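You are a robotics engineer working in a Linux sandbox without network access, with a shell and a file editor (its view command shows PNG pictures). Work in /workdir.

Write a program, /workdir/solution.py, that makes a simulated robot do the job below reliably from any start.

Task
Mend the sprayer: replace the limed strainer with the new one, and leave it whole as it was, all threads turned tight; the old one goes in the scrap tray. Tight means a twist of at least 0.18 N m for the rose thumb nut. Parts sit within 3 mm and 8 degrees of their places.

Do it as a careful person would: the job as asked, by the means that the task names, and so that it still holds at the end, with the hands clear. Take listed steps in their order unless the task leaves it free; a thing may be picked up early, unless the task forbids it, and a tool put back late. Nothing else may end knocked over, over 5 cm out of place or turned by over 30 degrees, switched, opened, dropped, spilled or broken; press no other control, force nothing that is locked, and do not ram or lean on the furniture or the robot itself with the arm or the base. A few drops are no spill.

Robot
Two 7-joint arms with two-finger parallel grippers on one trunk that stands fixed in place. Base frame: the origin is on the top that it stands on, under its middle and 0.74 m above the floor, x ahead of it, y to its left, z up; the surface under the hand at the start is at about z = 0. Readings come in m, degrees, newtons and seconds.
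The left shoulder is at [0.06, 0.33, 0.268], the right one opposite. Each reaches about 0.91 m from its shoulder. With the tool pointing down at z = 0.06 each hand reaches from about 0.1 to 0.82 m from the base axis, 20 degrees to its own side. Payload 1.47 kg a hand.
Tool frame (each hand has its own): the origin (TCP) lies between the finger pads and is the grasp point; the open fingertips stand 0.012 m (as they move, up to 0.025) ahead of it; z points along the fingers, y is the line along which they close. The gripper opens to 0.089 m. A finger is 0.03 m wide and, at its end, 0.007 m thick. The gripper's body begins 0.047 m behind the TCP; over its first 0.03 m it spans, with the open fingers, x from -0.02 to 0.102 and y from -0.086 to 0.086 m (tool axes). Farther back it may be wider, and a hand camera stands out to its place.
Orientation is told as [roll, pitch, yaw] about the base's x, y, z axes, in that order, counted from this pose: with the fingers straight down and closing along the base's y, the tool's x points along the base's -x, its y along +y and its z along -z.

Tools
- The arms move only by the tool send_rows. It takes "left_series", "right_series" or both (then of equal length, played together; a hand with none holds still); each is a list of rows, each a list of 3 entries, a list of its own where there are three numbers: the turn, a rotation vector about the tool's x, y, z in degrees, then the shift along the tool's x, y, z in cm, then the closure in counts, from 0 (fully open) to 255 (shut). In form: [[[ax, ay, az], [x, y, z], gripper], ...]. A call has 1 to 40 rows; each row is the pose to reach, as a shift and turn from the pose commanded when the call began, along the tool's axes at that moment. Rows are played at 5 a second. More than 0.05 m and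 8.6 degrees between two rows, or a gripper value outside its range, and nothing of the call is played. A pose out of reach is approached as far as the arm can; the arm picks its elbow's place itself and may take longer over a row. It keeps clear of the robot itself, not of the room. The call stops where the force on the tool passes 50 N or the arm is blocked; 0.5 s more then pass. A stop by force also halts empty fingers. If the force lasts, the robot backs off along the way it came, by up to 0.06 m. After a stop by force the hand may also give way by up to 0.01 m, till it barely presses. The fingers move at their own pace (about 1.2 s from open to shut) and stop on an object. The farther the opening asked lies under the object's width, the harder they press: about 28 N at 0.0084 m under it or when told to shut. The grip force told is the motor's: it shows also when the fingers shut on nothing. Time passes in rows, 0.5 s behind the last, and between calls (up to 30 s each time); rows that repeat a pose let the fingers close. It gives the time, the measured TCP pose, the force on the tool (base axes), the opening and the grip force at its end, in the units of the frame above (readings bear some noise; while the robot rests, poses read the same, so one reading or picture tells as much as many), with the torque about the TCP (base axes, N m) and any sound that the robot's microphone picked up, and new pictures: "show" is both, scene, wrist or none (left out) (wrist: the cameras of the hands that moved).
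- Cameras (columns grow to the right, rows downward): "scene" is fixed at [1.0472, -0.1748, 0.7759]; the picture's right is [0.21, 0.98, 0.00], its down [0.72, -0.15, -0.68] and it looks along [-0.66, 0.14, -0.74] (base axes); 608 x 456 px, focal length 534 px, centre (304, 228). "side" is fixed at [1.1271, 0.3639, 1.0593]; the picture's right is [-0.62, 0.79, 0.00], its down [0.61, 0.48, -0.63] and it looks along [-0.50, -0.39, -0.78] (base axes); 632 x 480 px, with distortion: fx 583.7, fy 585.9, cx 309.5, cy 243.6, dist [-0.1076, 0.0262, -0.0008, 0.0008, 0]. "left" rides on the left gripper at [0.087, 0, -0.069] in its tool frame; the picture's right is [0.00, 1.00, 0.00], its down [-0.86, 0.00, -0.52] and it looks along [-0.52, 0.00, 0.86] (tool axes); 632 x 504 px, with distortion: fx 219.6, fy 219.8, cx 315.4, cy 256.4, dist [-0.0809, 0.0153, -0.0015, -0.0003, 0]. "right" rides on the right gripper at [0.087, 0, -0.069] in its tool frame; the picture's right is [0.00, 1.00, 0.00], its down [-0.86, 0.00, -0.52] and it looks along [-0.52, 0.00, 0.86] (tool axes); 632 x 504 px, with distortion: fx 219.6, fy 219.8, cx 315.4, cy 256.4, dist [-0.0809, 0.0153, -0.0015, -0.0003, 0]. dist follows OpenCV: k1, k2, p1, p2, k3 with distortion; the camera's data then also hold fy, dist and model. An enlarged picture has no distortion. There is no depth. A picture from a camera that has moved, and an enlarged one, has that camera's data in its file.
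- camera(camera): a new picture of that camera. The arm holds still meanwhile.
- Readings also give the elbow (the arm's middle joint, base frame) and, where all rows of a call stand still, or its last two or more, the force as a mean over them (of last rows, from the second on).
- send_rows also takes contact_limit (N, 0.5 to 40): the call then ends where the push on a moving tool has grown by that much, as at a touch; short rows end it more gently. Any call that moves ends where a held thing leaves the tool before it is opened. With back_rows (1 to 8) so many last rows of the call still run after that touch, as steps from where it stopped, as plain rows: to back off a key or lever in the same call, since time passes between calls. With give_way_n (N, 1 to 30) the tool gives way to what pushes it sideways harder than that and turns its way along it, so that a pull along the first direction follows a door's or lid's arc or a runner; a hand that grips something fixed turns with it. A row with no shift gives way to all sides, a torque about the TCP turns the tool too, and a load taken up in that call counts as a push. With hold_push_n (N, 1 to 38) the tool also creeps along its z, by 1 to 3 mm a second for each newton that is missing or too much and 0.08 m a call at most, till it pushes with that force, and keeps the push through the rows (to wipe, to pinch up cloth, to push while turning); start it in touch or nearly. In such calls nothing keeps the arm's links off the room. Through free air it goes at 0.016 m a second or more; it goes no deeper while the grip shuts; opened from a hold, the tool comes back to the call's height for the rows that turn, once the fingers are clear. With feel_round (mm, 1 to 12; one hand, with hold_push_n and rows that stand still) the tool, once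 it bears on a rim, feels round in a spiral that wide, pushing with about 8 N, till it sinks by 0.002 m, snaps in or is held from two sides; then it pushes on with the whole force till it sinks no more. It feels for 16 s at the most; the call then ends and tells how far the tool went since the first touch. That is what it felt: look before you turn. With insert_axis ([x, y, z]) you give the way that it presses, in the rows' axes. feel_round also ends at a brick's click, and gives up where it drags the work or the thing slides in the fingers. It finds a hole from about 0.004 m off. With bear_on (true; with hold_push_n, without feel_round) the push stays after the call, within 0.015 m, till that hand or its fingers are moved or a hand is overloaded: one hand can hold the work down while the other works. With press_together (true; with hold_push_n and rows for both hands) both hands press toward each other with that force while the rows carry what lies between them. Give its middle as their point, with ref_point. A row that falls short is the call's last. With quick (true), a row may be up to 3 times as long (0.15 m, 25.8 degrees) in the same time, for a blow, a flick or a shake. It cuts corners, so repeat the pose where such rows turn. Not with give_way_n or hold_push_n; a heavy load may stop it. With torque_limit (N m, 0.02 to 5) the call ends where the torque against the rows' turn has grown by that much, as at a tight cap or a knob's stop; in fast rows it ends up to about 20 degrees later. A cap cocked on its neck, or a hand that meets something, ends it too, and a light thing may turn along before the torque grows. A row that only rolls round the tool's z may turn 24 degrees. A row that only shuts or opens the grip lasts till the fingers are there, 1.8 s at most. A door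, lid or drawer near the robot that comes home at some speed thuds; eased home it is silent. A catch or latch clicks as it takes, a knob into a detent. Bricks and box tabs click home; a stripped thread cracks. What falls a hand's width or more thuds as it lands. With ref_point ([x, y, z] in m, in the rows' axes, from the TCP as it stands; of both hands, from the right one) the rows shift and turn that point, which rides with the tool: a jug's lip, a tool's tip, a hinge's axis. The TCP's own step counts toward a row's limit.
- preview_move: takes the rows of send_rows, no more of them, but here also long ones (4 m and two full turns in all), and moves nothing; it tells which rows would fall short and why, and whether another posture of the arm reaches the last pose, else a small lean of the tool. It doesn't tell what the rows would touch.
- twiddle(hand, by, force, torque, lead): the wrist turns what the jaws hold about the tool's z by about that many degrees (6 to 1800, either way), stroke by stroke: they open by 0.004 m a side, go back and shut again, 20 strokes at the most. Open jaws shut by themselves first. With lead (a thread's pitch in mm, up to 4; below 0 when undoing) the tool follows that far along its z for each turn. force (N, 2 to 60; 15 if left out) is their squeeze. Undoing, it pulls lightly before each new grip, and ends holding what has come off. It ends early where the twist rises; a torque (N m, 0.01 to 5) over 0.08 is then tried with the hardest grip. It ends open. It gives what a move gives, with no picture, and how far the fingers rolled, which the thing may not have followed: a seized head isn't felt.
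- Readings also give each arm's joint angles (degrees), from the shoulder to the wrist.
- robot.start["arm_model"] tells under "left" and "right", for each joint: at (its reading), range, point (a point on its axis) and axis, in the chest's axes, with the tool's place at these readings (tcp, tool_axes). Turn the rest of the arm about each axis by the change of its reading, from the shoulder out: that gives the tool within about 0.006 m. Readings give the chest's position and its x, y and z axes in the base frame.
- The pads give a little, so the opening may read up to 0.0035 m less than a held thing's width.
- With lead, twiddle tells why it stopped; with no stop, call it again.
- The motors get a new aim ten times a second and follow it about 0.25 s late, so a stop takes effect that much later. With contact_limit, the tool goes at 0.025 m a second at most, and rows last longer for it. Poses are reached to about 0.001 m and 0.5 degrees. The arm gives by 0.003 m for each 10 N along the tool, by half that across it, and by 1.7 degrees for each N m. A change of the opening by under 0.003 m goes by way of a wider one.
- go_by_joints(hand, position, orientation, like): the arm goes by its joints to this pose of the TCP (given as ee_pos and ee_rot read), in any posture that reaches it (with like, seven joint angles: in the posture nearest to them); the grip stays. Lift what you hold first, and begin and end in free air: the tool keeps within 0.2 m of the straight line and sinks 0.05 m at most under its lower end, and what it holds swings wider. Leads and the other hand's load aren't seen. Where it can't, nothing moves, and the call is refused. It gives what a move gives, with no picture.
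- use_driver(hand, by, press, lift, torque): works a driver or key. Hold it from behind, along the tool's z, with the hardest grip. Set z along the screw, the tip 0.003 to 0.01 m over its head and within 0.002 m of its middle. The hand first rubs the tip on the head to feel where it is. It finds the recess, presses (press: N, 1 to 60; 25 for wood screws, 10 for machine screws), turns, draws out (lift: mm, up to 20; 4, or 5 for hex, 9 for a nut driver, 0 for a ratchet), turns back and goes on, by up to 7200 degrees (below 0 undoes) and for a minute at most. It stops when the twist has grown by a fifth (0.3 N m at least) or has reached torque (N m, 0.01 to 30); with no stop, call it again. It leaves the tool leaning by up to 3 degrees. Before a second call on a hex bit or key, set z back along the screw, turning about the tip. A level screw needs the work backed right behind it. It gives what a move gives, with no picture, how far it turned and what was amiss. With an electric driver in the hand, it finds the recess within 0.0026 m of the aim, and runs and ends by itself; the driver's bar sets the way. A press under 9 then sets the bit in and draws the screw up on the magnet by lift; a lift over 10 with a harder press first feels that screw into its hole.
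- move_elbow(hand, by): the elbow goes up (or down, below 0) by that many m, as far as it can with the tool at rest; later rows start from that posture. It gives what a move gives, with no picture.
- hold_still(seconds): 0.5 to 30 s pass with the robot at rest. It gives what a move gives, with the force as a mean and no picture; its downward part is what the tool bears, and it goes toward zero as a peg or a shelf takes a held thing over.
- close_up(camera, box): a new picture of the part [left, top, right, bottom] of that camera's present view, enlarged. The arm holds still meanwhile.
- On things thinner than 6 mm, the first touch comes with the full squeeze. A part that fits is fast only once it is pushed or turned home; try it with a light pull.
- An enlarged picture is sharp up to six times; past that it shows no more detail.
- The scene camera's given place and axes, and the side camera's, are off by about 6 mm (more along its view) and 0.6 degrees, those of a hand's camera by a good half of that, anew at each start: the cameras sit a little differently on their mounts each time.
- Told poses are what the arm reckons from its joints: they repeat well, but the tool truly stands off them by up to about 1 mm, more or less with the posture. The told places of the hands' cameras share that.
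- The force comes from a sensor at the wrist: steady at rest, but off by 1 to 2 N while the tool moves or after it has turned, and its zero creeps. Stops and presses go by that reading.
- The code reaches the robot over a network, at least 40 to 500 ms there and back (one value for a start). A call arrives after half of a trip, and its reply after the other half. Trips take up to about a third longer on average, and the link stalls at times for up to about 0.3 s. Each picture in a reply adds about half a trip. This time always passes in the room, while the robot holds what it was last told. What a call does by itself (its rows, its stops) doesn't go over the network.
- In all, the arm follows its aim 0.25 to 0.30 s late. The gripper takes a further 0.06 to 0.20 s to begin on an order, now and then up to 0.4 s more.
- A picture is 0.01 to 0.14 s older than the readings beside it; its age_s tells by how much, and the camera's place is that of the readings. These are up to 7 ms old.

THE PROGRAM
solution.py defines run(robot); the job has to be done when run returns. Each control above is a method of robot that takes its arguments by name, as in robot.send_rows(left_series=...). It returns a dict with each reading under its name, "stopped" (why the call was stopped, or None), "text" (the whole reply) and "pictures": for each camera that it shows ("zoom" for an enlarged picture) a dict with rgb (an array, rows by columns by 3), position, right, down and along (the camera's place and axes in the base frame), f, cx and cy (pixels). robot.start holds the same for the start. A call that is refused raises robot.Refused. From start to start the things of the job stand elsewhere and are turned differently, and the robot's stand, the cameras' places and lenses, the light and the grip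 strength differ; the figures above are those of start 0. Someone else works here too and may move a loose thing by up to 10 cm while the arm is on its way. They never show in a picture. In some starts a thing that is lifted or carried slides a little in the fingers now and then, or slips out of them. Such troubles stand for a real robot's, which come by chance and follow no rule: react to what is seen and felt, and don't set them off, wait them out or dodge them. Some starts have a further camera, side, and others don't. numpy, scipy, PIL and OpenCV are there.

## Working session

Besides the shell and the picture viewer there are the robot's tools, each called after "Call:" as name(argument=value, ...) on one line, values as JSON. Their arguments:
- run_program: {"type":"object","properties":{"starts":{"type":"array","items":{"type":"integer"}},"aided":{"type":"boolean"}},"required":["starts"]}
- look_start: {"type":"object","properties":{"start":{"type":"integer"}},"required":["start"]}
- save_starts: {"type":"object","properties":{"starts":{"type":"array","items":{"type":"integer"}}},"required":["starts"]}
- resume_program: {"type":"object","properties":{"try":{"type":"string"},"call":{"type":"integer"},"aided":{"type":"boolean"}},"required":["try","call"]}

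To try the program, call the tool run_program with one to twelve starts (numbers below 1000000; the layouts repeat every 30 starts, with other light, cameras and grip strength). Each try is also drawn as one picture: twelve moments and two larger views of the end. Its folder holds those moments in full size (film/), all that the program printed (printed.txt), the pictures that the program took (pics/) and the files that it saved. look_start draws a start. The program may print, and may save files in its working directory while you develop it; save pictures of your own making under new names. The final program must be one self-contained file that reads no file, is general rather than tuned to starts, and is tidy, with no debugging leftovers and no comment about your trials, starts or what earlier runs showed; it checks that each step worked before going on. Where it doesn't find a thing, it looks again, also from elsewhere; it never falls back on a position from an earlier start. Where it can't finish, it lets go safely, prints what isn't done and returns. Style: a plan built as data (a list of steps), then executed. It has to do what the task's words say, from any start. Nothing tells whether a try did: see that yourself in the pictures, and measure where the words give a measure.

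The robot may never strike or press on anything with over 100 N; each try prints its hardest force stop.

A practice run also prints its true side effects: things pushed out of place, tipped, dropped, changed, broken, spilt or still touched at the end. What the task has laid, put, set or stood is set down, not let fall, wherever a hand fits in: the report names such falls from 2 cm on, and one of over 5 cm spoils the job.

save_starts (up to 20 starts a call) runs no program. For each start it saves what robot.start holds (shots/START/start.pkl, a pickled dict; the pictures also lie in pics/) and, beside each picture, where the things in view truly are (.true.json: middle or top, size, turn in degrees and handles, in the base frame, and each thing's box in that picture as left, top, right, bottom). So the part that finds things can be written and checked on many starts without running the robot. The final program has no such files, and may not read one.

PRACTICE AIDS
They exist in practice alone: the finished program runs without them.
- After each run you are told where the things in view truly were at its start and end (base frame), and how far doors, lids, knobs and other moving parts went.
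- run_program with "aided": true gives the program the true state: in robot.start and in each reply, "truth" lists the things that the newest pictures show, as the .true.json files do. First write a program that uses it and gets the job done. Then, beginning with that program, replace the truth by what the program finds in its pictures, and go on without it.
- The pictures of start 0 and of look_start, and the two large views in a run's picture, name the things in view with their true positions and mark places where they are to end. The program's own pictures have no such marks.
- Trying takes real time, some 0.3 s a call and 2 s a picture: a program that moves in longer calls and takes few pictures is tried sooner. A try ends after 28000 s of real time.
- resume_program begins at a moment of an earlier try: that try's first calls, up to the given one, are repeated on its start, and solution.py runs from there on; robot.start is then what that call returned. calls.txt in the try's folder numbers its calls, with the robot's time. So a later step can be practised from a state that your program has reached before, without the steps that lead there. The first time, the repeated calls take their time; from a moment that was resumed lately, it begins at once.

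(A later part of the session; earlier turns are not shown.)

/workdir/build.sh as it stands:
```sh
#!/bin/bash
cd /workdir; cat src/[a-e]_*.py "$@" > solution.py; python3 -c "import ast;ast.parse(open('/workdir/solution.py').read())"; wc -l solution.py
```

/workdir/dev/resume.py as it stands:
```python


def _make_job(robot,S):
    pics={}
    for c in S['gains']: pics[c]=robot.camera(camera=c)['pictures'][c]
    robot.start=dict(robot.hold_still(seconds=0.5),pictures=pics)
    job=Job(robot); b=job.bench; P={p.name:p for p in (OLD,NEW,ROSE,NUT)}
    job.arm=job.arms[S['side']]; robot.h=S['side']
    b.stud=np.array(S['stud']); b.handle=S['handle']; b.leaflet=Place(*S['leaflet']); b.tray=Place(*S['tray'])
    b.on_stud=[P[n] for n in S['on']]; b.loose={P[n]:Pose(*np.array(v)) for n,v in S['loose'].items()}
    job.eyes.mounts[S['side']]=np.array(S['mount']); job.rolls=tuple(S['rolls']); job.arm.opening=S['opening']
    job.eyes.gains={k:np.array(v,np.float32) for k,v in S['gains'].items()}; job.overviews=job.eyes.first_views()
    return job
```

```bash
cd /workdir; cat src/e_job.py
```

```text
# -------------------------------------------------------------------- the job

TILTS = (0, 15, -15, 30, -30, 42, -38, 52, 60)
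FIRM, LIGHT = 0.0095, 0.0045     # how far the opening asked lies under a part's width
WIDE, NARROW = 0.018, 0.007      # and how far over it, to go round the part
HOVER = 0.05
BY_FEEL = 0.05                   # leeway for the fingers round the stud, where they go by feel


def lean_of(axis):
    """The tilt at which the tool holds upright a part whose axis, in the tool's frame, is this."""
    return float(np.degrees(np.arctan2(axis[0], -axis[2])))


def is_askew(axis):
    """Whether a part with this axis, in the tool's frame, is pinched at its rims or ends."""
    return abs(axis[1]) > 0.35


def resting_tilts(part, axis):
    """The tilts at which such a part can be set down, each with the new grips that it then needs."""
    found = []
    for quarters in (1, -1, 0, 2) if is_askew(axis) else (0, 2, 1, -1) if part.two_way else (0, 1, -1, 2):
        tilt = wrap(lean_of(axis) + 90 * quarters)
        if min(TILTS) - 12 <= tilt <= max(TILTS) + 12:
            grips = 3 if is_askew(axis) else abs(quarters) % (2 if part.two_way else 4)
            found.append((float(np.clip(tilt, min(TILTS), max(TILTS))), grips))
    return found


def grasp_pose(part, centre, yaw, tilt, floor):
    """The tool's pose that has the pads on a part's wall and their low corner off the floor."""
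    axes, slope = tool_axes(yaw, tilt), np.radians(max(abs(tilt), 0.01))
    side = -1 if tilt < 0 else 1
    depth = min(part.bite - part.waist + 0.004 * np.sin(slope), max(centre[2] - floor - 0.003, 0.001))
    behind = depth * np.tan(slope)
    ahead = min(depth / np.tan(slope), PAD_WIDTH / np.cos(slope) - behind)
    offset = (0.5 + 0.25 * np.sin(slope)) * (ahead + behind) - behind
    corner = centre - depth * UP - side * offset * heading(yaw)
    return Tool(corner - axes @ [-side * PAD_WIDTH / 2, 0, fingertip(2 * part.radius)], axes)


def opening_for(part):
    return 2 * part.radius + WIDE


class Grasp(NamedTuple):
    cost: float
    yaw: float
    tilt: float
    opening: float
    tool: Tool


class Job:
    """The skills of which the plan is made. Each checks its result or raises Setback."""

    def __init__(self, robot):
        self.bench = Bench()
        self.arms = {side: Arm(robot, side, self.bench) for side in SHOULDERS}
        self.arm = self.arms["right"]
        self.eyes = Eyes(robot, self.arms)
        self.overviews = self.eyes.first_views()
        self.rolls = (-ROLL_LIMIT, ROLL_LIMIT)      # how far the hand can roll over the stud
        self.stud_tilt = 0                          # how it has to lean to reach far down the stud
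        self.stud_yaw = 0                           # its yaw when it took the rose off
        self.yaws = defaultdict(float)              # how far each part has turned, less the hand's yaw if held
        self.setbacks = 0                           # in the present step

    def ranking(self, costs):
        """The possible choices, the cheapest first. Setbacks shuffle them, so that others get a try."""
        order = np.argsort(costs + np.random.default_rng(self.setbacks).uniform(0, 0.3 * self.setbacks, len(costs)))
        return order[np.isfinite(costs[order])]

    @property
    def leeway(self):
        """After setbacks the fingers may feel their way into gaps that look too narrow."""
        return min(0.004 * self.setbacks, 0.018)

    # looking

    def close_up(self, point, reach):
        return self.eyes.zoom(self.arm.side, point, reach)

    def look_round(self):
        """New pictures from the working hand and from the fixed cameras."""
        fixed = [camera for camera in self.eyes.first if camera not in self.arms]
        return [self.eyes.look(camera) for camera in [self.arm.side] + fixed]

    def fresh_views(self, near):
        """New pictures, first from where the hand is and then from above other places."""
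        yield self.look_round()
        self.park_other_arm()
        distance = float(np.clip(flat_distance(near, self.arm.shoulder), 0.25, 0.6))
        bearing = self.arm.bearing(near)
        stances = [(distance, bearing, roll) for roll in (120, 0, -120)]
        stances += [(0.4, float(np.clip(bearing + aside, -55, 55)), roll) for aside in (-30, 30) for roll in (-90, 90)]
        for distance, bearing, roll in stances:
            if self.arm.visit(distance, bearing, 0.33, roll):
                yield self.look_round()

    def seated(self, part):
        """Where a part's centre is when it rests on the stud."""
        return self.bench.stud + (part.seat + part.foot) * UP

    def look_for(self, part, camera, near, reach):
        """Fits a loose part in a new enlarged picture, on each surface that the line of sight meets."""
        view = self.eyes.zoom(camera, near, part.radius + reach + 0.007)
        heights = [0.0] + [block.top for block in self.bench.stack()]
        floors = {self.bench.floor(view.onto_height(near, z + part.radius), 0.015 * (z > 0)) for z in heights}
        if max(floors) < OLD.seat:
            floors = {self.bench.floor(view.onto_height(near, part.radius))}
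        return best_fit(fit_resting(view, part, near, reach, floor) for floor in floors)

    def spot_part(self, views, part):
        bench, fits = self.bench, []
        others = [pose.centre for other, pose in bench.loose.items() if other is not part]
        others += [self.seated(other) for other in bench.on_stud]
        candidates = sightings(views, part.colour, part.radius, part.radius, bench.leaflet)
        for point, wide in ((point, wide) for point, seen_by in candidates for wide in seen_by[:2]):
            fit = self.look_for(part, wide.camera, point, part.radius + 0.012)
            apart = all(np.linalg.norm(fit.pose.centre - other) > 0.02 for other in others)
            if apart and (fit.clear or (self.setbacks and fit.good and fit.colour > 0.65)):
                fits.append(fit)
                if fit.edge > 0.36:
                    break
        if fits:
            bench.loose[part] = best_fit(fits).pose
        return bool(fits)

    def spot_sprayer(self, views):
        for point, seen_by in sightings(views, ROSE.colour, ROSE.radius, ROSE.seat + ROSE.foot):
            for wide in sorted(seen_by[:3], key=lambda view: np.linalg.norm(view.origin - point)):
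                fit = fit_upright(self.eyes.zoom(wide.camera, point, 0.08), ROSE, point, 0.05)
                if fit.good:
                    self.bench.stud = at_height(fit.pose.centre, 0)
                    return True
        return False

    def spot_handle(self, views):
        yaw, darkness = find_handle(views, self.bench.stud)
        if darkness > 0.6:
            self.bench.handle = yaw
        return darkness > 0.6

    def spot_leaflet(self, views):
        place, agreement = find_leaflet(views, self.bench.stud)
        if agreement > 0.18 - 0.03 * self.setbacks:
            self.bench.leaflet = place
        return self.bench.leaflet is not None

    def spot_tray(self, views):
        bench = self.bench
        candidates = sightings(views, "red", TRAY_HALF[1], 0.02, bench.leaflet)
        if bench.tray is not None:
            candidates.append((at_height(bench.tray, 0.02), views[:1]))
        fits = [fit_tray(view, point) for point, seen_by in candidates for view in seen_by]
        place, agreement = max(fits, key=lambda fit: fit[1], default=(None, 0))
        if agreement > 0.5:
            bench.tray = place
        return agreement > 0.5

    def search(self, name, spot, near, views=None):
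        """Looks for a thing, in the pictures at hand first, till spot finds it."""
        if not (views and spot(views)) and not any(spot(fresh) for fresh in self.fresh_views(near)):
            raise Setback(f"the {name} is nowhere to be seen")

    def aim_camera(self, eye, point):
        """Brings the hand's camera to a place from which it sees a point, if it can."""
        arm = self.arm
        turns = [tool_axes(arm.bearing(point) + roll, tilt) for roll in spread(ROLL_LIMIT, 22.5) for tilt in (0, 25)]
        tools = [Tool(eye - axes @ self.eyes.on_tool(arm.side), axes) for axes in turns]
        hidden = np.array([not -0.6 < unit(point - eye) @ axes[:, 0] < 0.15 for axes in turns])
        return any(arm.travel(tools[k]) for k in self.ranking(arm.strain(tools, arm.width) + 10 * hidden)[:5])

    def find(self, part, near):
        """Searches for a loose part and looks at it from above, or else toward its ends. Gives the best clear fit."""
        bench, fits = self.bench, []
        self.search(part.name, lambda views: self.spot_part(views, part), near)
        for aside in (0, 0.13, -0.13):
            point, axis = bench.loose[part]
            if self.aim_camera(at_height(point + 0.03 * unit(point - bench.stud) + aside * axis, 0.24), point):
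                fit = self.look_for(part, self.arm.side, point, 0.028)
                if fit.clear:
                    fits.append(fit)
                    bench.loose[part] = best_fit(fits).pose
                if fit.sure:
                    break
        return best_fit(fits)

    def note_moves(self):
        """Looks whether the loose things still are where they were last seen."""
        views = self.look_round()
        self.spot_tray(views)
        for part, pose in list(self.bench.loose.items()):
            blobs = sightings(views, part.colour, part.radius, pose.centre[2], self.bench.leaflet)
            if part is not OLD and all(flat_distance(point, pose.centre) > 0.03 for point, _ in blobs):
                self.spot_part(views, part)

    # getting ready

    def park_other_arm(self):
        for arm in self.arms.values():
            if arm is not self.arm:
                arm.park()

    def at_nut(self, arm, roll):
        """The pose in which a hand holds the nut when that is screwed down."""
        stud = self.bench.stud
        return grasp_pose(NUT, stud + (ROSE_TOP + NUT.foot) * UP, arm.bearing(stud) + roll, 0, ROSE_TOP)

    def over_nut(self, roll, height):
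        return Tool(self.bench.stud + height * UP, self.at_nut(self.arm, roll).axes)

    def free_rolls(self, arm):
        """The longest run of roll angles at which a hand has room to hold the nut."""
        rolls = spread(ROLL_LIMIT, 15)
        costs = arm.strain([self.at_nut(arm, roll) for roll in rolls], opening_for(NUT), leeway=BY_FEEL)
        runs = np.split(np.arange(len(rolls)), np.flatnonzero(np.isinf(costs)))
        best = max((run[np.isfinite(costs[run])] for run in runs), key=len)
        return rolls[best], costs[best]

    def choose_arm(self):
        """Takes the arm that works most easily at the stud and at the things found so far."""
        def cost(arm):
            rolls, costs = self.free_rolls(arm)
            if len(rolls) < 7:
                return 100 + flat_distance(self.bench.stud, arm.shoulder)
            total = 3 * costs.mean() - len(rolls) / 5 + 3 * abs(flat_distance(self.bench.stud, arm.shoulder) - 0.35)
            for pose in self.bench.loose.values():
                total += min(self.taking_cost(arm, NEW, pose), 6)
            if self.bench.tray is not None:
                total += min(self.tray_tilt(arm)[1], 10)
            return total
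        self.arm = min(self.arms.values(), key=cost)

    def survey(self):
        """Finds the sprayer, the leaflet, the tray and the new strainer, and picks the hand."""
        views = self.overviews
        self.search("sprayer", self.spot_sprayer, np.array([0.35, 0, 0]), self.views_if_unmoved())
        self.arm = min(self.arms.values(), key=lambda arm: flat_distance(self.bench.stud, arm.shoulder))
        self.search("leaflet", self.spot_leaflet, self.bench.stud, views)
        self.search("sprayer's handle", self.spot_handle, self.bench.stud, views)
        self.search("scrap tray", self.spot_tray, self.bench.stud, views)
        self.search(NEW.name, lambda fresh: self.spot_part(fresh, NEW), self.bench.stud, self.views_if_unmoved())
        self.choose_arm()

    def views_if_unmoved(self):
        """The first pictures, as long as the hands still are where they were taken."""
        return self.overviews if all(arm.reading is arm.robot.start for arm in self.arms.values()) else None

    def approach(self):
        """Brings the hand over the sprayer and finds how far it can roll there, changing hands if need be."""
        if self.setbacks and self.setbacks % 2 == 0:
            self.arm = next(arm for arm in self.arms.values() if arm is not self.arm)
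        self.park_other_arm()
        arm, (rolls, _) = self.arm, self.free_rolls(self.arm)
        if len(rolls) < 5 or not arm.travel(self.over_nut(rolls.mean(), 0.215), opening=opening_for(ROSE)):
            raise OutOfReach(f"the {arm.side} hand cannot get over the sprayer")
        middle = self.at_nut(arm, rolls.mean())
        self.rolls = [next((roll for roll in order if arm.reaches([middle, self.at_nut(arm, roll)])), 0)
                      for order in (rolls, rolls[::-1])]
        if self.rolls[1] - self.rolls[0] < 60:
            raise OutOfReach(f"the {arm.side} hand has no room to turn over the sprayer")

    def gauge(self):
        """Looks at the nut from all round, which tells both its place and the hand camera's."""
        arm, bench = self.arm, self.bench
        self.eyes.mounts[arm.side] = np.zeros(6)
        rose, views, tops, wide = self.seated(ROSE), [], [], []
        order = np.linspace(*self.rolls, 4 + self.setbacks)[::-1 if arm.present_stance[5] > 0 else 1]
        for roll, height in zip(order, cycle((0.215, 0.165))):
            if not arm.travel(self.over_nut(roll, height), opening=opening_for(ROSE)):
                continue
            view = self.close_up(rose + 0.01 * UP, 0.048)
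            sight = unit(rose - view.origin)
            fit = fit_part(view, ROSE, guesses_round(rose, UP, 0.03), [*LEVEL, 3 * sight])
            nut = fit_upright(view, NUT, fit.pose.centre + (ROSE.waist + NUT.foot) * UP, 0.003)
            if fit.good and nut.good:
                views.append(view)
                tops.append(nut.pose.centre)
            if height > 0.2:
                wide.append(self.eyes.shoot(arm.side))
        if len(views) < 3:
            raise Setback("the thumb nut is not seen clearly from above")
        mount, nut, misfit = solve_mount(views, tops, ROSE_TOP + NUT.foot)
        bench.stud = at_height(nut, 0)
        if misfit > 0.0008:
            raise Setback("the views of the thumb nut disagree")
        self.eyes.mounts[arm.side] = mount
        self.overviews = self.overviews + [self.eyes.view(arm.side, picture) for picture in wide]
        self.spot_handle(self.overviews)

    # taking

    def grasps(self, arm, part, pose, floor=None, wanted_tilt=0):
        """The ways in which a hand can take a part, the best first."""
        leeway, spares = (self.leeway, (WIDE, NARROW)) if floor is None else (BY_FEEL, (WIDE,))
        floor = self.bench.floor(pose.centre, part.radius + 0.025) if floor is None else floor
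< truncated lines 302-508 >
....0, tilt, 0.0)
            load = Load(OLD, Pose(tool.inward(centre), tool.axes.T @ UP))
            options = self.placings(arm, load, self.tray_spots(), tilt)
            return options[0][0] + abs(tilt) / 30 if options else np.inf

        best = (0, np.inf)
        for tilt in TILTS:
            if abs(tilt) / 30 < best[1]:
                best = min(best, (tilt, cost(tilt)), key=lambda option: option[1])
        return best

    def carry_over(self, spots):
        """Carries the held part to just over one of these spots, as near to upright as can be."""
        arm = self.arm
        for tilt in [tilt for tilt, _ in resting_tilts(arm.load.part, arm.load.pose.axis)] + list(TILTS):
            for _, tool in self.placings(arm, arm.load, spots, tilt):
                if arm.travel(tool.shifted(0.045 * UP), then=tool.shifted(-0.004 * UP)):
                    return
        raise OutOfReach(f"there is no place within reach for the {arm.load.part.name}")

    def set_down(self):
        """Lowers the held part till it stands, lets go and draws back."""
        arm, part = self.arm, self.arm.load.part
        self.inspect_load()
        hover, centre = arm.aim, self.load_pose().centre
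        gap = centre[2] - arm.load.lowest(hover.axes) - self.bench.floor(centre)
        touched = arm.feel((0.012 - gap) * UP, 3, 0.025) or arm.feel(-0.02 * UP, 3, 0.01)
        self.inspect_load()
        pose = self.load_pose()
        if not touched or pose.centre[2] - arm.load.lowest(hover.axes) > self.bench.floor(centre) + 0.008:
            arm.glide(hover)
            raise Setback(f"the {part.name} did not come down on its place")
        self.release()
        self.bench.loose[part] = pose
        arm.glide(arm.aim.shifted(HOVER * unit(UP - arm.aim.axes[:, 2])))

    def put_on_bench(self):
        """Sets the held part on a bare place."""
        self.note_moves()
        self.carry_over(self.free_spots(self.arm.load.part))
        self.set_down()

    def confirm_resting(self, part):
        """Looks whether a part lies where it was set down."""
        near = self.bench.loose.pop(part).centre
        fit = self.look_for(part, self.arm.side, near, 0.018)
        if fit.good:
            self.bench.loose[part] = fit.pose
        else:
            self.find(part, near)

    def lay_aside(self, part):
        self.take(part)
        self.put_on_bench()
        self.confirm_resting(part)

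    def tray_has_moved(self):
        """Looks at the tray again. Tells whether it is elsewhere than was thought."""
        before = self.bench.tray
        self.search("scrap tray", self.spot_tray, at_height(before, 0), [self.eyes.look(self.arm.side)])
        return flat_distance(before, self.bench.tray) > 0.008 or abs(wrap(2 * (before.yaw - self.bench.tray.yaw))) > 16

    def scrap(self, part):
        bench = self.bench
        if self.setbacks > 1 and part in bench.loose and bench.in_tray(bench.loose[part].centre):
            return
        self.take(part, self.tray_tilt(self.arm)[0])
        for _ in range(4):
            self.carry_over(self.tray_spots())
            if not self.tray_has_moved():
                break
        self.set_down()
        self.confirm_resting(part)
        self.tray_has_moved()
        if not bench.in_tray(bench.loose[part].centre):
            raise Setback(f"the {part.name} lies outside the tray")

    # putting together

    def take_upright(self, part, tilt):
        """Gets a part square into the fingers, setting it down and taking it anew as needed."""
        for _ in range(6):
            self.take(part, tilt)
            if self.sits_square(tilt):
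                return
            self.put_on_bench()
        raise Setback(f"the {part.name} will not sit square in the fingers")

    def sits_square(self, tilt):
        """Whether the held part is well between the pads, and upright at about this tilt."""
        part, pose = self.arm.load
        bite = fingertip(2 * part.radius) - pose.centre[2] + part.waist
        return (self.arm.grips(part) and not is_askew(pose.axis) and -10 < lean_of(pose.axis) - tilt < 18
                and abs(pose.centre[0]) < 0.011 and 0.005 < bite < part.height - 0.001)

    def over_stud(self, axes):
        """The pose near these axes that holds the part upright just over the stud's tip."""
        part, pose = self.arm.load
        axes = rotation(swing(axes @ pose.axis, UP)) @ axes
        return Tool(self.bench.stud + (STUD_TOP + 0.02 + part.foot) * UP - axes @ pose.centre, axes)

    def carry_to_stud(self):
        """Brings the held part over the stud; the rose, if it can be, turned as it was at first."""
        arm, part, (low, high) = self.arm, self.arm.load.part, self.rolls
        turns = np.array([turn for turn in np.arange(-180, 180, 15)
                          if low - 9 < wrap(turn - self.yaws[part] - arm.bearing(self.bench.stud)) < high + 9])
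        tools = [self.over_stud(tool_axes(turn - self.yaws[part])) for turn in turns]
        homes = [tool.shifted((part.seat - STUD_TOP - 0.02) * UP) for tool in tools]
        costs = arm.strain(homes, opening_for(part), leeway=BY_FEEL) + (part is ROSE) * np.abs(turns) / 30
        if not any(arm.travel(tools[k], then=homes[k]) for k in self.ranking(costs)[:10]):
            raise OutOfReach(f"the {part.name} cannot be brought over the stud")

    def slide_on(self):
        """Lowers the held part over the stud, feeling for the hole if it meets the tip."""
        arm, part = self.arm, self.arm.load.part
        arm.glide(self.over_stud(arm.aim.axes).shifted(-0.008 * UP))
        for attempt in range(3):
            if attempt:
                arm.play([arm.aim] * 2, hold_push_n=8, feel_round=3, insert_axis=(arm.aim.axes.T @ -UP).tolist())
            arm.feel((part.seat - 0.004 - self.load_height()) * UP, 4, 0.012)
            if abs(self.load_height() - part.seat) < 0.0018:
                return True
            fit = fit_upright(self.close_up(self.seated(part), part.radius + 0.018), part, self.seated(part), 0.004)
            if fit.good and flat_distance(fit.pose.centre, self.bench.stud) < 0.0028:
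                return True
        return False

    def mount(self, part):
        """Puts a part on the stud."""
        arm, tilt = self.arm, 0 if part is NUT else self.stud_tilt
        self.take_upright(part, tilt)
        self.carry_to_stud()
        if not (self.inspect_load() and self.sits_square(tilt)):
            self.put_on_bench()
            raise Setback(f"the {part.name} shifted in the fingers")
        if not self.slide_on():
            self.lift_clear()
            raise Setback(f"the {part.name} did not go down over the stud")
        self.release()
        self.bench.on_stud.append(part)
        arm.glide(arm.aim.shifted((0.168 - arm.aim.position[2]) * UP))
        if not self.is_on_stud(part):
            self.bench.on_stud.remove(part)
            raise Setback(f"the {part.name} is not seen in its place")

    # turning the nut

    def nut_height(self):
        """The height of the nut's underside on the stud, as the hand's camera sees it."""
        heights = np.arange(ROSE_TOP - 0.002, STUD_TOP + 0.002, 0.001)
        guesses = np.array([[*self.bench.stud[:2], height + NUT.foot, *UP] for height in heights])
        fit = fit_part(self.close_up(self.seated(NUT), 0.03), NUT, guesses, [UP, self.arm.tool.axes[:, 1]])
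        if not fit.good:
            raise Setback("the thumb nut is not seen on the stud")
        return fit.pose.centre[2] - NUT.foot

    def straddle_nut(self):
        """Brings the open fingers down on both sides of the nut; gives its height."""
        arm, stud = self.arm, self.bench.stud
        yaw = arm.bearing(stud) + np.mean(self.rolls)
        if not arm.travel(self.over_nut(np.mean(self.rolls), 0.165), opening=opening_for(NUT)):
            raise OutOfReach("the hand cannot get over the thumb nut")
        height = self.nut_height()
        tool = grasp_pose(NUT, stud + (height + NUT.foot) * UP, yaw, 0, ROSE_TOP)
        if arm.feel(tool.position - arm.aim.position, 4, 0.022):
            arm.glide(tool.backed_off(0.03))
            raise Setback("the fingers met something beside the thumb nut")
        return height

    def leave_nut(self):
        """Lets go of the nut and rises over it; gives its height."""
        self.arm.release(opening_for(NUT))
        self.arm.glide(Tool(self.bench.stud + 0.165 * UP, self.arm.aim.axes))
        return self.nut_height()

    def swing_back(self, roll):
        """Lets go of the nut and rolls the hand to where the next stroke begins."""
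        self.arm.load = None
        self.arm.roll(roll - self.arm.present_stance[5], 2 * NUT.radius + 0.011)

    def stroke(self, angle, squeeze, pull=0.0, **limits):
        """Grips the nut and turns it, following its thread. Tells whether a limit ended that."""
        ended = self.arm.roll(angle, 2 * NUT.radius - squeeze, PITCH * angle / 360 + pull, **limits)
        if not self.arm.grips(NUT):
            raise Setback("the fingers lost the thumb nut")
        return ended

    def undo_nut(self):
        """Turns the nut off, stroke by stroke, till a light pull takes it along."""
        arm, (low, high) = self.arm, self.rolls
        height = self.straddle_nut()
        for count in range(int(11 * 360 / (high - low))):
            self.swing_back(low)
            if count == 0:
                self.stroke(45, 2 * NUT.radius, step=5)
            self.stroke(high - arm.present_stance[5], FIRM)
            height = min(height + PITCH * (high - low) / 360, NUT.seat + 0.001)
            self.note_load(NUT, Pose(self.bench.stud + (height + NUT.foot) * UP, UP))
            rest = arm.aim
            if not arm.feel(0.005 * UP, 5, 0.006):
                return
            arm.play([rest])
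        self.swing_back(high)
        raise Setback("the thumb nut does not come off")

    def run_nut_down(self):
        """Turns the nut on with a light grip till it meets the rose. A nut that binds is turned back."""
        arm, (low, high) = self.arm, self.rolls
        before, turned = self.straddle_nut(), 0.0
        while turned < 360 * ((before - ROSE_TOP) / PITCH + 1.5):
            self.swing_back(high)
            resisted = self.stroke(low - high, LIGHT, -0.0008 * (turned == 0), torque_limit=0.1)
            angle = high - arm.present_stance[5]
            # The twist that is read drifts as the hand rolls, so only an early stop counts.
            if resisted and angle < 55:
                break
            turned += angle
        height = self.leave_nut()
        if height < NUT_DOWN:
            return
        if height > before - 0.0005:
            self.straddle_nut()
            self.swing_back(low)
            self.stroke(high - low, FIRM)
            self.leave_nut()
        raise Setback("the thumb nut has not run down its thread")

    def tighten_nut(self):
        """Turns the nut tight with a hard grip, in small steps, each measured against the empty hand."""
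        arm, (low, high) = self.arm, self.rolls
        self.straddle_nut()
        self.swing_back(high)
        arm.settle()
        rest, twists = arm.twist, [0.0, 0.0]
        while np.mean(twists[-2:]) < TIGHT_AIM and arm.present_stance[5] > low and len(twists) < 30:
            self.stroke(-3 if twists[-1] > 0.05 else -6, 2 * NUT.radius)
            twists.append(arm.twist - rest)
        if self.leave_nut() > NUT_DOWN:
            raise Setback("the thumb nut is not down on the rose")
        reached = np.convolve(twists, [0.5, 0.5]).max() - max(arm.twist - rest, 0)
        if reached < TIGHT + 0.05 / (1 + self.setbacks):
            raise Setback(f"the twist reached only {reached:.2f} N m")
        print(f"The thumb nut is down on the rose, turned to {reached:.2f} N m.")

    # ending

    def withdraw(self):
        """Lifts the empty hand clear of the work."""
        distance, bearing = self.arm.present_stance[:2]
        if not self.arm.visit(np.clip(distance, 0.25, 0.55), bearing, 0.33):
            self.arm.glide(self.arm.aim.shifted(0.06 * UP))

    def after_slip(self):
        """Opens the emptied fingers and sees whether the part came to rest on the stud."""
        arm, part = self.arm, self.arm.load.part
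        near_stud = flat_distance(self.load_pose().centre, self.bench.stud) < 0.05
        self.release()
        if part in self.bench.on_stud:
            self.bench.on_stud.remove(part)
        arm.glide(arm.aim.shifted(np.clip(0.168 - arm.aim.position[2], 0, 0.07) * UP))
        if near_stud and self.is_on_stud(part):
            self.bench.on_stud.append(part)

    def let_go(self):
        """Sets down whatever is held, where it is if no better place can be reached."""
        if self.arm.load:
            try:
                self.put_on_bench()
            except Setback:
                if self.arm.load and self.arm.gripping:
                    self.arm.feel(-self.arm.aim.position[2] * UP, 3, 0.012)
        self.arm.release(min(self.arm.width + 0.015, FULL_OPENING))


# ------------------------------------------------------------------- the plan

class Step(NamedTuple):
    what: str
    skill: Callable
    arguments: tuple = ()


PLAN = [
    Step("find the things on the bench", Job.survey),
    Step("bring a hand over the sprayer", Job.approach),
    Step("measure the sprayer", Job.gauge),
    Step("undo the thumb nut and lay it aside", Job.lay_aside, (NUT,)),
    Step("lift the rose off and lay it aside", Job.lay_aside, (ROSE,)),
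    Step("put the limed strainer in the scrap tray", Job.scrap, (OLD,)),
    Step("put the new strainer on the stud", Job.mount, (NEW,)),
    Step("put the rose back", Job.mount, (ROSE,)),
    Step("put the thumb nut back", Job.mount, (NUT,)),
    Step("run the thumb nut down its thread", Job.run_nut_down),
    Step("turn the thumb nut tight", Job.tighten_nut),
    Step("take the hand clear", Job.withdraw),
]
ATTEMPTS = 8


def carry_out(step, job, troubles):
    """Tries a step till it works. Tells whether it did."""
    last = None
    for job.setbacks in range(ATTEMPTS):
        try:
            if isinstance(last, Slipped):
                job.after_slip()
            elif isinstance(last, OutOfReach):
                job.arm.stretch()
            step.skill(job, *step.arguments)
            return True
        except troubles as trouble:
            print(f"Setback while trying to {step.what}: {trouble}.")
            last = trouble
    return False


def run(robot):
    job, troubles = Job(robot), (Setback, robot.Refused)
    for index, step in enumerate(PLAN):
        if not carry_out(step, job, troubles):
            for ending in (Step("let go", Job.let_go), PLAN[-1]):
                carry_out(ending, job, troubles)
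            print("Not done: " + "; ".join(rest.what for rest in PLAN[index:-1] or PLAN[-1:]) + ".")
            return
        print(f"Done: {step.what}.")
```

```bash
cd /workdir; sed -n 296,512p src/e_job.py
```

```text
    # taking

    def grasps(self, arm, part, pose, floor=None, wanted_tilt=0):
        """The ways in which a hand can take a part, the best first."""
        leeway, spares = (self.leeway, (WIDE, NARROW)) if floor is None else (BY_FEEL, (WIDE,))
        floor = self.bench.floor(pose.centre, part.radius + 0.025) if floor is None else floor
        if abs(pose.axis[2]) > 0.98:
            yaws = arm.bearing(pose.centre) + spread(ROLL_LIMIT, 15)
        else:
            yaws = np.degrees(np.arctan2(pose.axis[1], pose.axis[0])) + np.arange(0, 360, 30)
        choices, found = list(product(yaws, TILTS)), []
        tools = [grasp_pose(part, pose.centre, yaw, tilt, floor) for yaw, tilt in choices]
        shut = arm.strain(tools, 2 * part.radius, part, leeway)
        for spare in spares:
            opening = 2 * part.radius + spare
            strains = [arm.strain([tool.backed_off(back) for tool in tools], opening, part, leeway)
                       for back in (0, HOVER)]
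            for (yaw, tilt), tool, strain in zip(choices, tools, np.max([shut, *strains], 0)):
                axis = tool.axes.T @ pose.axis
                if spare == WIDE or not is_askew(axis):
                    cost = (strain + abs(tilt - wanted_tilt) / 30 + 0.7 * (tilt != wanted_tilt)
                            + 5 * resting_tilts(part, axis)[0][1] + 0.1 * (spare == NARROW))
                    if part is ROSE and part in self.bench.loose:
                        cost += abs(wrap(yaw - self.yaws[part] - self.stud_yaw)) / 200
                    found.append(Grasp(cost, yaw, tilt, opening, tool))
        return [found[k] for k in self.ranking(np.array([grasp.cost for grasp in found]))[:24]]

    def taking_cost(self, arm, part, pose):
        return min([30] + [grasp.cost for grasp in self.grasps(arm, part, pose)])

    def hover_for(self, part, grasps, distance=HOVER):
        """Brings the open hand before the best grasp that it can get to, and gives that grasp."""
        for grasp in grasps:
            if self.arm.travel(grasp.tool.backed_off(distance), then=grasp.tool, opening=grasp.opening):
                return grasp
        self.bench.loose.pop(part, None)
        raise OutOfReach(f"the hand cannot get at the {part.name}")

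    def close_on(self, part, pose, tool):
        """From its place before a part, the hand goes in and grips it."""
        arm, opening = self.arm, self.arm.opening
        before = tool.backed_off(np.dot(tool.position - arm.aim.position, tool.axes[:, 2]))
        arm.glide(before)
        blocked = arm.feel(tool.position - arm.aim.position, 4, 0.022)
        askew = is_askew(tool.axes.T @ pose.axis)
        if not blocked or np.linalg.norm(arm.tool.position - tool.position) < part.bite - 0.007:
            arm.set_opening((part.height if askew else 2 * part.radius) - FIRM)
        if not (arm.gripping if askew else arm.grips(part)):
            arm.set_opening(opening)
            arm.glide(before)
            raise Setback(f"the fingers did not get hold of the {part.name}")
        self.note_load(part, pose)

    def note_load(self, part, pose):
        """Records a part as held; the pads have centred it and, unless it is askew, squared it."""
        centre, axis = self.arm.tool.inward(pose.centre), self.arm.tool.axes.T @ pose.axis
        self.arm.load = Load(part, Pose(centre * [1, 0, 1], axis if is_askew(axis) else unit(axis * [1, 0, 1])))
        self.yaws[part] -= self.arm.yaw

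    def pick_up(self, part, wanted_tilt):
        """Takes a loose part from the bench, looking for it anew if it is not where it was."""
        arm, bench, from_above = self.arm, self.bench, None
        for _ in range(5):
            if part not in bench.loose:
                from_above = self.find(part, arm.aim.position)
            before = bench.loose[part]
            grasp = self.hover_for(part, self.grasps(arm, part, before, None, wanted_tilt))
            fit = self.look_for(part, arm.side, bench.loose.pop(part).centre, 0.022)
            if from_above and not fit.clear:
                fit = from_above
            if not fit.good:
                continue
            pose = fit.pose
            if part.two_way and np.dot(pose.axis, before.axis) < -0.5:
                pose = Pose(pose.centre, -pose.axis)
            if np.linalg.norm(pose.centre - before.centre) < 0.01 and angle_between(pose.axis, before.axis) < 15:
                tool = grasp_pose(part, pose.centre, grasp.yaw + swing(before.axis, pose.axis)[2], grasp.tilt,
                                  bench.floor(pose.centre, part.radius + 0.025))
                if np.isfinite(arm.strain([tool], grasp.opening, leeway=self.leeway + 0.002)[0]):
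                    self.close_on(part, pose, tool)
                    return
            bench.loose[part] = pose
        raise Setback(f"the {part.name} is not seen clearly")

    def is_on_stud(self, part):
        """Looks from above whether a part rests on the stud."""
        centre = self.seated(part)
        if flat_distance(self.arm.aim.position, centre) > 0.03 or self.arm.aim.position[2] > 0.2:
            self.hover_for(part, self.grasps(self.arm, part, Pose(centre, UP), part.seat), 0.06)
        view = self.close_up(centre + 0.008 * UP, part.radius + 0.018)
        fit = fit_upright(view, part, centre, 0.006)
        there = fit.good and flat_distance(fit.pose.centre, centre) < 0.0028
        if there and part is ROSE:
            tip = fit_upright(view, STUD, self.bench.stud + (STUD_TOP - STUD.waist) * UP, 0.002)
            if tip.good and flat_distance(tip.pose.centre, self.bench.stud) < 0.0015:
                self.bench.stud = at_height((tip.pose.centre + self.bench.stud) / 2, 0)
        return there

    def grip_on_stud(self, part, tilt):
        """Grips the rose or a strainer where it rests on the stud."""
        pose = Pose(self.seated(part), UP)
        grasp = self.hover_for(part, self.grasps(self.arm, part, pose, part.seat, tilt), 0.06)
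        fit = fit_upright(self.close_up(pose.centre, part.radius + 0.018), part, pose.centre, 0.004)
        if not fit.good:
            raise Setback(f"the {part.name} is not seen on the stud")
        self.close_on(part, fit.pose, grasp_pose(part, fit.pose.centre, grasp.yaw, grasp.tilt, part.seat))
        if part is ROSE:
            self.stud_tilt, self.stud_yaw = grasp.tilt, grasp.yaw

    def lift_clear(self):
        """Raises the held part off its place, and over the stud's tip if it is near that."""
        arm, part = self.arm, self.arm.load.part
        near_stud = flat_distance(self.load_pose().centre, self.bench.stud) < 0.035
        clear = STUD_TOP + 0.022 if near_stud else 0.03
        for _ in range(3):
            if self.load_height() > clear - 0.006:
                break
            if arm.feel((clear - self.load_height()) * UP, 10, 0.025):
                self.release()
                raise Setback(f"the {part.name} does not lift freely")
            self.inspect_load()
        if part in self.bench.on_stud:
            self.bench.on_stud.remove(part)

    def take(self, part, tilt=0):
        """Gets a part into the fingers from wherever it is."""
        if not self.arm.load:
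            if part not in self.bench.on_stud:
                self.pick_up(part, tilt)
            elif part is NUT:
                self.undo_nut()
            else:
                self.grip_on_stud(part, tilt)
        self.lift_clear()

    # holding

    def load_pose(self):
        tool, pose = self.arm.tool, self.arm.load.pose
        return Pose(tool.outward(pose.centre), tool.axes @ pose.axis)

    def load_height(self):
        return self.load_pose().centre[2] - self.arm.load.part.foot

    def inspect_load(self):
        """Measures how the part sits in the fingers. Tells whether it could be made out."""
        part = self.arm.load.part
        view, tool = self.close_up(self.load_pose().centre, part.radius + 0.018), self.arm.tool
        fit = fit_held(view, part, self.load_pose(), tool.axes)
        seen = fit.sure if is_askew(self.arm.load.pose.axis) else fit.good
        if seen:
            self.arm.load = Load(part, Pose(tool.inward(fit.pose.centre), tool.axes.T @ fit.pose.axis))
        return seen

    def release(self):
        """Opens the fingers that held a part, and records how that was left turned."""
        part = self.arm.load.part
        self.yaws[part] += self.arm.yaw
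        self.arm.release(opening_for(part))

    # setting down

    def free_spots(self, part):
        """Bare places on the bench near the sprayer, as (cost, point), the handiest first."""
        bench = self.bench
        points = bench.stud + grid(spread(0.24, 0.02), spread(0.24, 0.02), [0.0])
        room = np.min([bench.distance(points + 0.01 * UP),
                       *(floor.beside(points) + 0.02 for floor in bench.floors())], 0)
        ring = (part.radius + 0.02) * heading(np.arange(0, 360, 20))
        disc = np.concatenate([0.3 * ring, 0.65 * ring, ring])
        bare = np.zeros(len(points), bool)
        for view in self.overviews:
            pixels = view.project(points[:, None] + disc)
            _, saturation, value = (sample(layer, pixels) for layer in view.hsv)
            bare |= ((saturation.max(1) < 0.25) & (value.min(1) > np.maximum(0.7 * value.max(1), 0.15))
                     & ~behind_leaflet(bench.leaflet, view.origin, points))
        away = np.linalg.norm(points - bench.stud, axis=1)
        out = np.linalg.norm((points - self.arm.shoulder)[:, :2], axis=1)
        costs = (4 * away + 25 * np.maximum(part.radius + 0.075 - room, 0)
                 + 12 * np.maximum(np.abs(out - 0.44) - 0.17, 0))
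        usable = np.flatnonzero(bare & (room > part.radius + 0.03) & (away < 0.25) & (out > 0.23) & (out < 0.68))
        return [(costs[k], points[k]) for k in usable[np.argsort(costs[usable])[:25]]]

    def tray_spots(self):
        offsets = grid(spread(0.036, 0.018), spread(0.02, 0.02), [TRAY_FLOOR])
        return list(zip(8 * np.linalg.norm(offsets[:, :2], axis=1), placed(self.bench.tray, offsets)))

    def placings(self, arm, load, spots, tilt):
        """Poses in which a held part just touches down, as (cost, tool), the best first.

        A part that will not stand upright is best left so that it can well be taken anew.
        """
        part, pose = load
        below, upward = load.lowest(tool_axes(0.0, tilt)), tool_axes(0.0, tilt)[2] @ pose.axis
        stands = (abs(upward) if part.two_way else upward) > 0.9
        tools, costs = [], []
        for (cost, spot), roll in product(spots if stands else spots[::3], spread(ROLL_LIMIT, 22.5)):
            axes = tool_axes(arm.bearing(spot) + roll, tilt)
            if not stands:
                cost += self.taking_cost(arm, part, Pose(spot + below * UP, axes @ pose.axis))
            tools.append(Tool(spot + below * UP - axes @ pose.centre, axes))
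            costs.append(cost + abs(tilt * np.sin(np.radians(roll))) / 100)
        if not tools:
            return []
        costs += np.max([arm.strain(poses, opening_for(part))
                         for poses in (tools, [tool.shifted(HOVER * UP) for tool in tools])], 0)
        return [(costs[k], tools[k]) for k in self.ranking(costs)[:60:3]]

    def tray_tilt(self, arm):
        """The tilt at which a hand best sets a strainer into the tray, and its cost."""
        def cost(tilt):
            centre = OLD.foot * UP
            tool = grasp_pose(OLD, centre, 0.0, tilt, 0.0)
            load = Load(OLD, Pose(tool.inward(centre), tool.axes.T @ UP))
            options = self.placings(arm, load, self.tray_spots(), tilt)
            return options[0][0] + abs(tilt) / 30 if options else np.inf
```

```bash
cd /workdir; ./build.sh dev/dbg.py dev/resume.py dev/stress.py /tmp/r53.py; cat lg; ls runs | tail -30
```

```text
2089 solution.py
#!/bin/bash
# lg run from to : compact log by call number
awk -v a=${2:-0} -v b=${3:-99999} '{n=substr($1,2)+0; if(n>=a&&n<=b)print}' /workdir/runs/$1/log.txt | sed -e "${Q:+b}" -e 's/ q \[[^]]*\]//' | sed -e 's/, / /g' -e "s/'//g" -e 's/  */ /g' -e 's/\b0\.\([0-9]\)/.\1/g' | cut -c1-${W:-200}
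024_start120
024_start124
024_start126
024_start97
024_start98
025_start20
025_start21
025_start22
025_start23
025_start24
025_start25
025_start26
025_start27
025_start28
025_start29
026_start4804
026_start50
026_start51
026_start52
026_start53
026_start54
026_start55
026_start56
026_start57
026_start58
026_start59
026_start7757
027_start51
027_start53
029_start53
```

Call:
resume_program(try="runs/026_start53", call=274, aided=true)

```text
start 53: the program ran to its end; ended at 2285 s after 858 calls; force stops 0; side effects: none; picture: runs/030_start53/film.png
truly, at the start (base frame, m): new strainer middle [0.219, 0.063, 0.011], turned 4.0 degrees; spray rose middle [0.25, -0.1, 0.092], turned -180.0 degrees; rose thumb nut middle [0.25, -0.1, 0.116], turned -180.0 degrees; gun scrap top [0.227, -0.394, 0.004], turned -65.0 degrees; scrap tray middle [0.227, -0.394, 0.014], turned -65.0 degrees; leaflet middle [0.522, -0.203, 0.133], turned -80.0 degrees
truly, at the end (base frame, m): spray rose middle [0.25, -0.1, 0.092], turned -180.0 degrees; limed strainer middle [0.226, -0.391, 0.015], turned 79.0 degrees; gun scrap top [0.228, -0.394, 0.004], turned -65.0 degrees; leaflet middle [0.522, -0.203, 0.133], turned -80.0 degrees
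Setback while trying to get: the thumb nut left the fingers.
Setback while trying to get: the thumb nut left the fingers.
Setback while trying to get: the thumb nut left the fingers.
Setback while trying to get: the thumb nut left the fingers.
first True 802.9
!! 278 heard: thud
Setback while trying to recover: the hand cannot get at the thumb nut.
Setback while trying to recover: the hand cannot get at the thumb nut.
Setback while trying to recover: the hand cannot get at the thumb nut.
Setback while trying to recover: the hand cannot get at the thumb nut.
DROP 0 call 279 thumb nut -> [0.081 0.03  0.013] tilt 0 ok 122 s
!! 378 heard: thud
Setback while trying to recover: there is no place within reach for the thumb nut.
Setback while trying to recover: there is no place within reach for the thumb nut.
!! 411 heard: thud
Setback while trying to recover: the thumb nut left the fingers.
Setback while trying to recover: the thumb nut is nowhere to be seen.
Setback while trying to recover: the thumb nut is nowhere to be seen.
Setback while trying to recover: the thumb nut is nowhere to be seen.
Setback while trying to recover: the thumb nut is nowhere to be seen.
Setback while trying to recover: the thumb nut is nowhere to be seen.
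DROP 1 call 379 thumb nut -> [ 0.069 -0.25   0.008] tilt 180 FAILED 1321 s
```

```bash
cd /workdir; W=230 ./lg 030_start53 376 425
```

```text
[376 931.3] r 1 [.2505 -.1004 .1684] [.0 -.2 -78.8] F [-.7 -.2 -.7] Mz .01 w .0253 25.1
[377 932.6] r 3 [.208 -.1046 .1683] [.0 -.2 -78.8] F [-.1 .0 -.9] Mz .0 w .0253 25.4
[377 932.6] TRUTH {rose thumb nut: ([.208 -.105 .148] 0 106.0)}
[378 933.6] r 1 [.2081 -.1046 .1682] [.0 -.2 -78.8] F [-.3 -.3 -.5] Mz .01 w .0304 .1 heard: thud
[378 933.6] TRUTH {rose thumb nut: ([-.028 -.169 .022] 59 126.0)}
[379 934.8] r hold [.2081 -.1046 .1682] [.0 -.2 -78.8] F [.1 -.3 -.5] Mz .0 w .0304 .0
[379 934.8] TRUTH {rose thumb nut: ([.0 -.169 .008] 180 65.0)}
[384 934.8] fit_resting right thumb nut -> Fit([ .0005 -.1678 .0056] [ 0. 0. -1.] e=.44 c=.96) .1s
[386 940.5] r 19 [.0175 -.1589 .1392] [-.1 25.0 20.4] F [-2.0 -1.6 -1.3] Mz -.02 w .0304 .0
[387 941.6] r move hand=right by=.3 [.0175 -.1589 .1391] [.0 25.0 20.2] F [-1.9 -1.5 -1.0] Mz -.02 w .0304 .1 right hand out of reach approached as far as the arm can: row 1
[388 942.8] r hold [.0175 -.159 .1391] [.0 25.0 20.2] F [-2.1 -1.9 -1.2] Mz -.03 w .0304 .1
[389 942.8] fit_resting right thumb nut -> Fit([-.0006 -.1706 .0056] [ 0. 0. -1.] e=.48 c=.98) .1s
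[391 946.2] r 11 [-.0283 -.1734 .0756] [.2 -30.1 5.7] F [-1.9 -1.1 -2.1] Mz .1 w .0425 .1
[392 947.8] r move hand=right by=.3 [-.0279 -.1733 .0754] [.1 -29.9 5.8] F [-2.4 -1.6 -2.3] Mz .13 w .0425 .0 right hand out of reach approached as far as the arm can: row 1
[392 947.8] hover_for thumb nut -> (6.7739 185.8229 -30 .043 ) .0s
[393 949.0] r hold [-.0275 -.1731 .0753] [.2 -29.9 5.7] F [-2.0 -1.4 -2.1] Mz .12 w .0425 .2
[394 949.0] fit_resting right thumb nut -> Fit([-.0007 -.1697 .0056] [ 0. 0. -1.] e=.41 c=.98) 2.4s
[395 952.3] r 1 [-.0266 -.1727 .075] [.1 -29.9 5.7] F [-1.8 -1.3 -2.0] Mz .11 w .0425 .0
[396 955.4] r 12 contact=4 [-.0024 -.1699 .0317] [.1 -29.9 5.8] F [-.1 -.2 .0] Mz .01 w .0425 .1
[397 956.9] r 1 [-.0024 -.1699 .0317] [.1 -29.9 5.8] F [-.1 .0 .2] Mz .01 w .0255 26.1
[397 956.9] TRUTH {rose thumb nut: ([.0 -.17 .008] 180 65.0)}
[398 959.0] r 7 contact=10 [-.0023 -.1696 .0671] [.1 -29.9 5.7] F [-.3 .3 -.8] Mz -.02 w .0255 25.4
[398 959.0] TRUTH {rose thumb nut: ([.0 -.169 .043] 180 65.0)}
[399 960.2] r hold [-.0022 -.1696 .067] [.1 -29.9 5.8] F [.0 -.1 -.8] Mz .01 w .0255 25.2
[400 960.2] fit_held right thumb nut -> Fit([-.0006 -.1699 .0409] [-0. 0. -1.] e=.40 c=.74) .4s
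[400 960.2] inspect_load -> True ([ .0116 -.0005 .0234] [.4985 0. .8669]) .4s
[403 960.2] spot_tray -> True (.2253 -.3917 116.0) 1.5s
[403 960.2] ### Setback while trying to recover: there is no place within reach for the thumb nut.
[406 960.2] spot_tray -> True (.2253 -.391 116.0) 1.6s
[406 960.2] ### Setback while trying to recover: there is no place within reach for the thumb nut.
[409 960.2] spot_tray -> True (.2253 -.391 116.0) 1.6s
[411 1052.9] r 40 [.1464 -.1079 .3044] [.1 59.9 -17.1] F [1.2 1.2 1.4] Mz .19 w .0152 .0 heard: thud stopped in row 34 (right hand): the held thing left the tool; the commanded pose is now the measured one
[411 1052.9] TRUTH {rose thumb nut: ([-.003 -.021 .008] 0 58.0)}
[411 1052.9] ### Setback while trying to recover: the thumb nut left the fingers.
[412 1054.3] r 1 [.1464 -.1078 .3043] [.1 60.0 -17.1] F [.8 1.3 2.1] Mz .19 w .0425 .1
[413 1055.2] r 1 [.1464 -.1078 .3043] [.1 59.9 -17.1] F [1.0 1.0 1.8] Mz .17 w .0425 .2
[414 1056.4] r hold [.1464 -.1078 .3043] [.1 60.0 -17.1] F [1.0 1.1 1.7] Mz .18 w .0425 .1
[418 1056.4] fit_resting side thumb nut -> Fit([ .2607 -.2329 .0185] [ .57 .82 -0. ] e=.14 c=.78) 3.3s
[419 1056.4] fit_resting scene thumb nut -> Fit([ .2509 -.2938 .0185] [ .06 1. -0. ] e=.16 c=.54) 2.8s
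[420 1056.4] fit_resting right thumb nut -> Fit([.2314 .512 .0125] [ 1. -.08 -0. ] e=.20 c=.10) 1.9s
[422 1069.2] r 15 [.1508 -.0972 .3305] [.1 .2 8.7] F [.1 .1 .0] Mz .0 w .0425 .0
[423 1070.8] r move hand=right by=.3 [.1509 -.097 .3304] [.1 .3 8.7] F [.1 .3 .1] Mz .01 w .0425 .0 right hand out of reach approached as far as the arm can: row 1
[424 1072.0] r hold [.1509 -.097 .3305] [.1 .3 8.7] F [-.1 .4 .0] Mz .01 w .0425 .1
```

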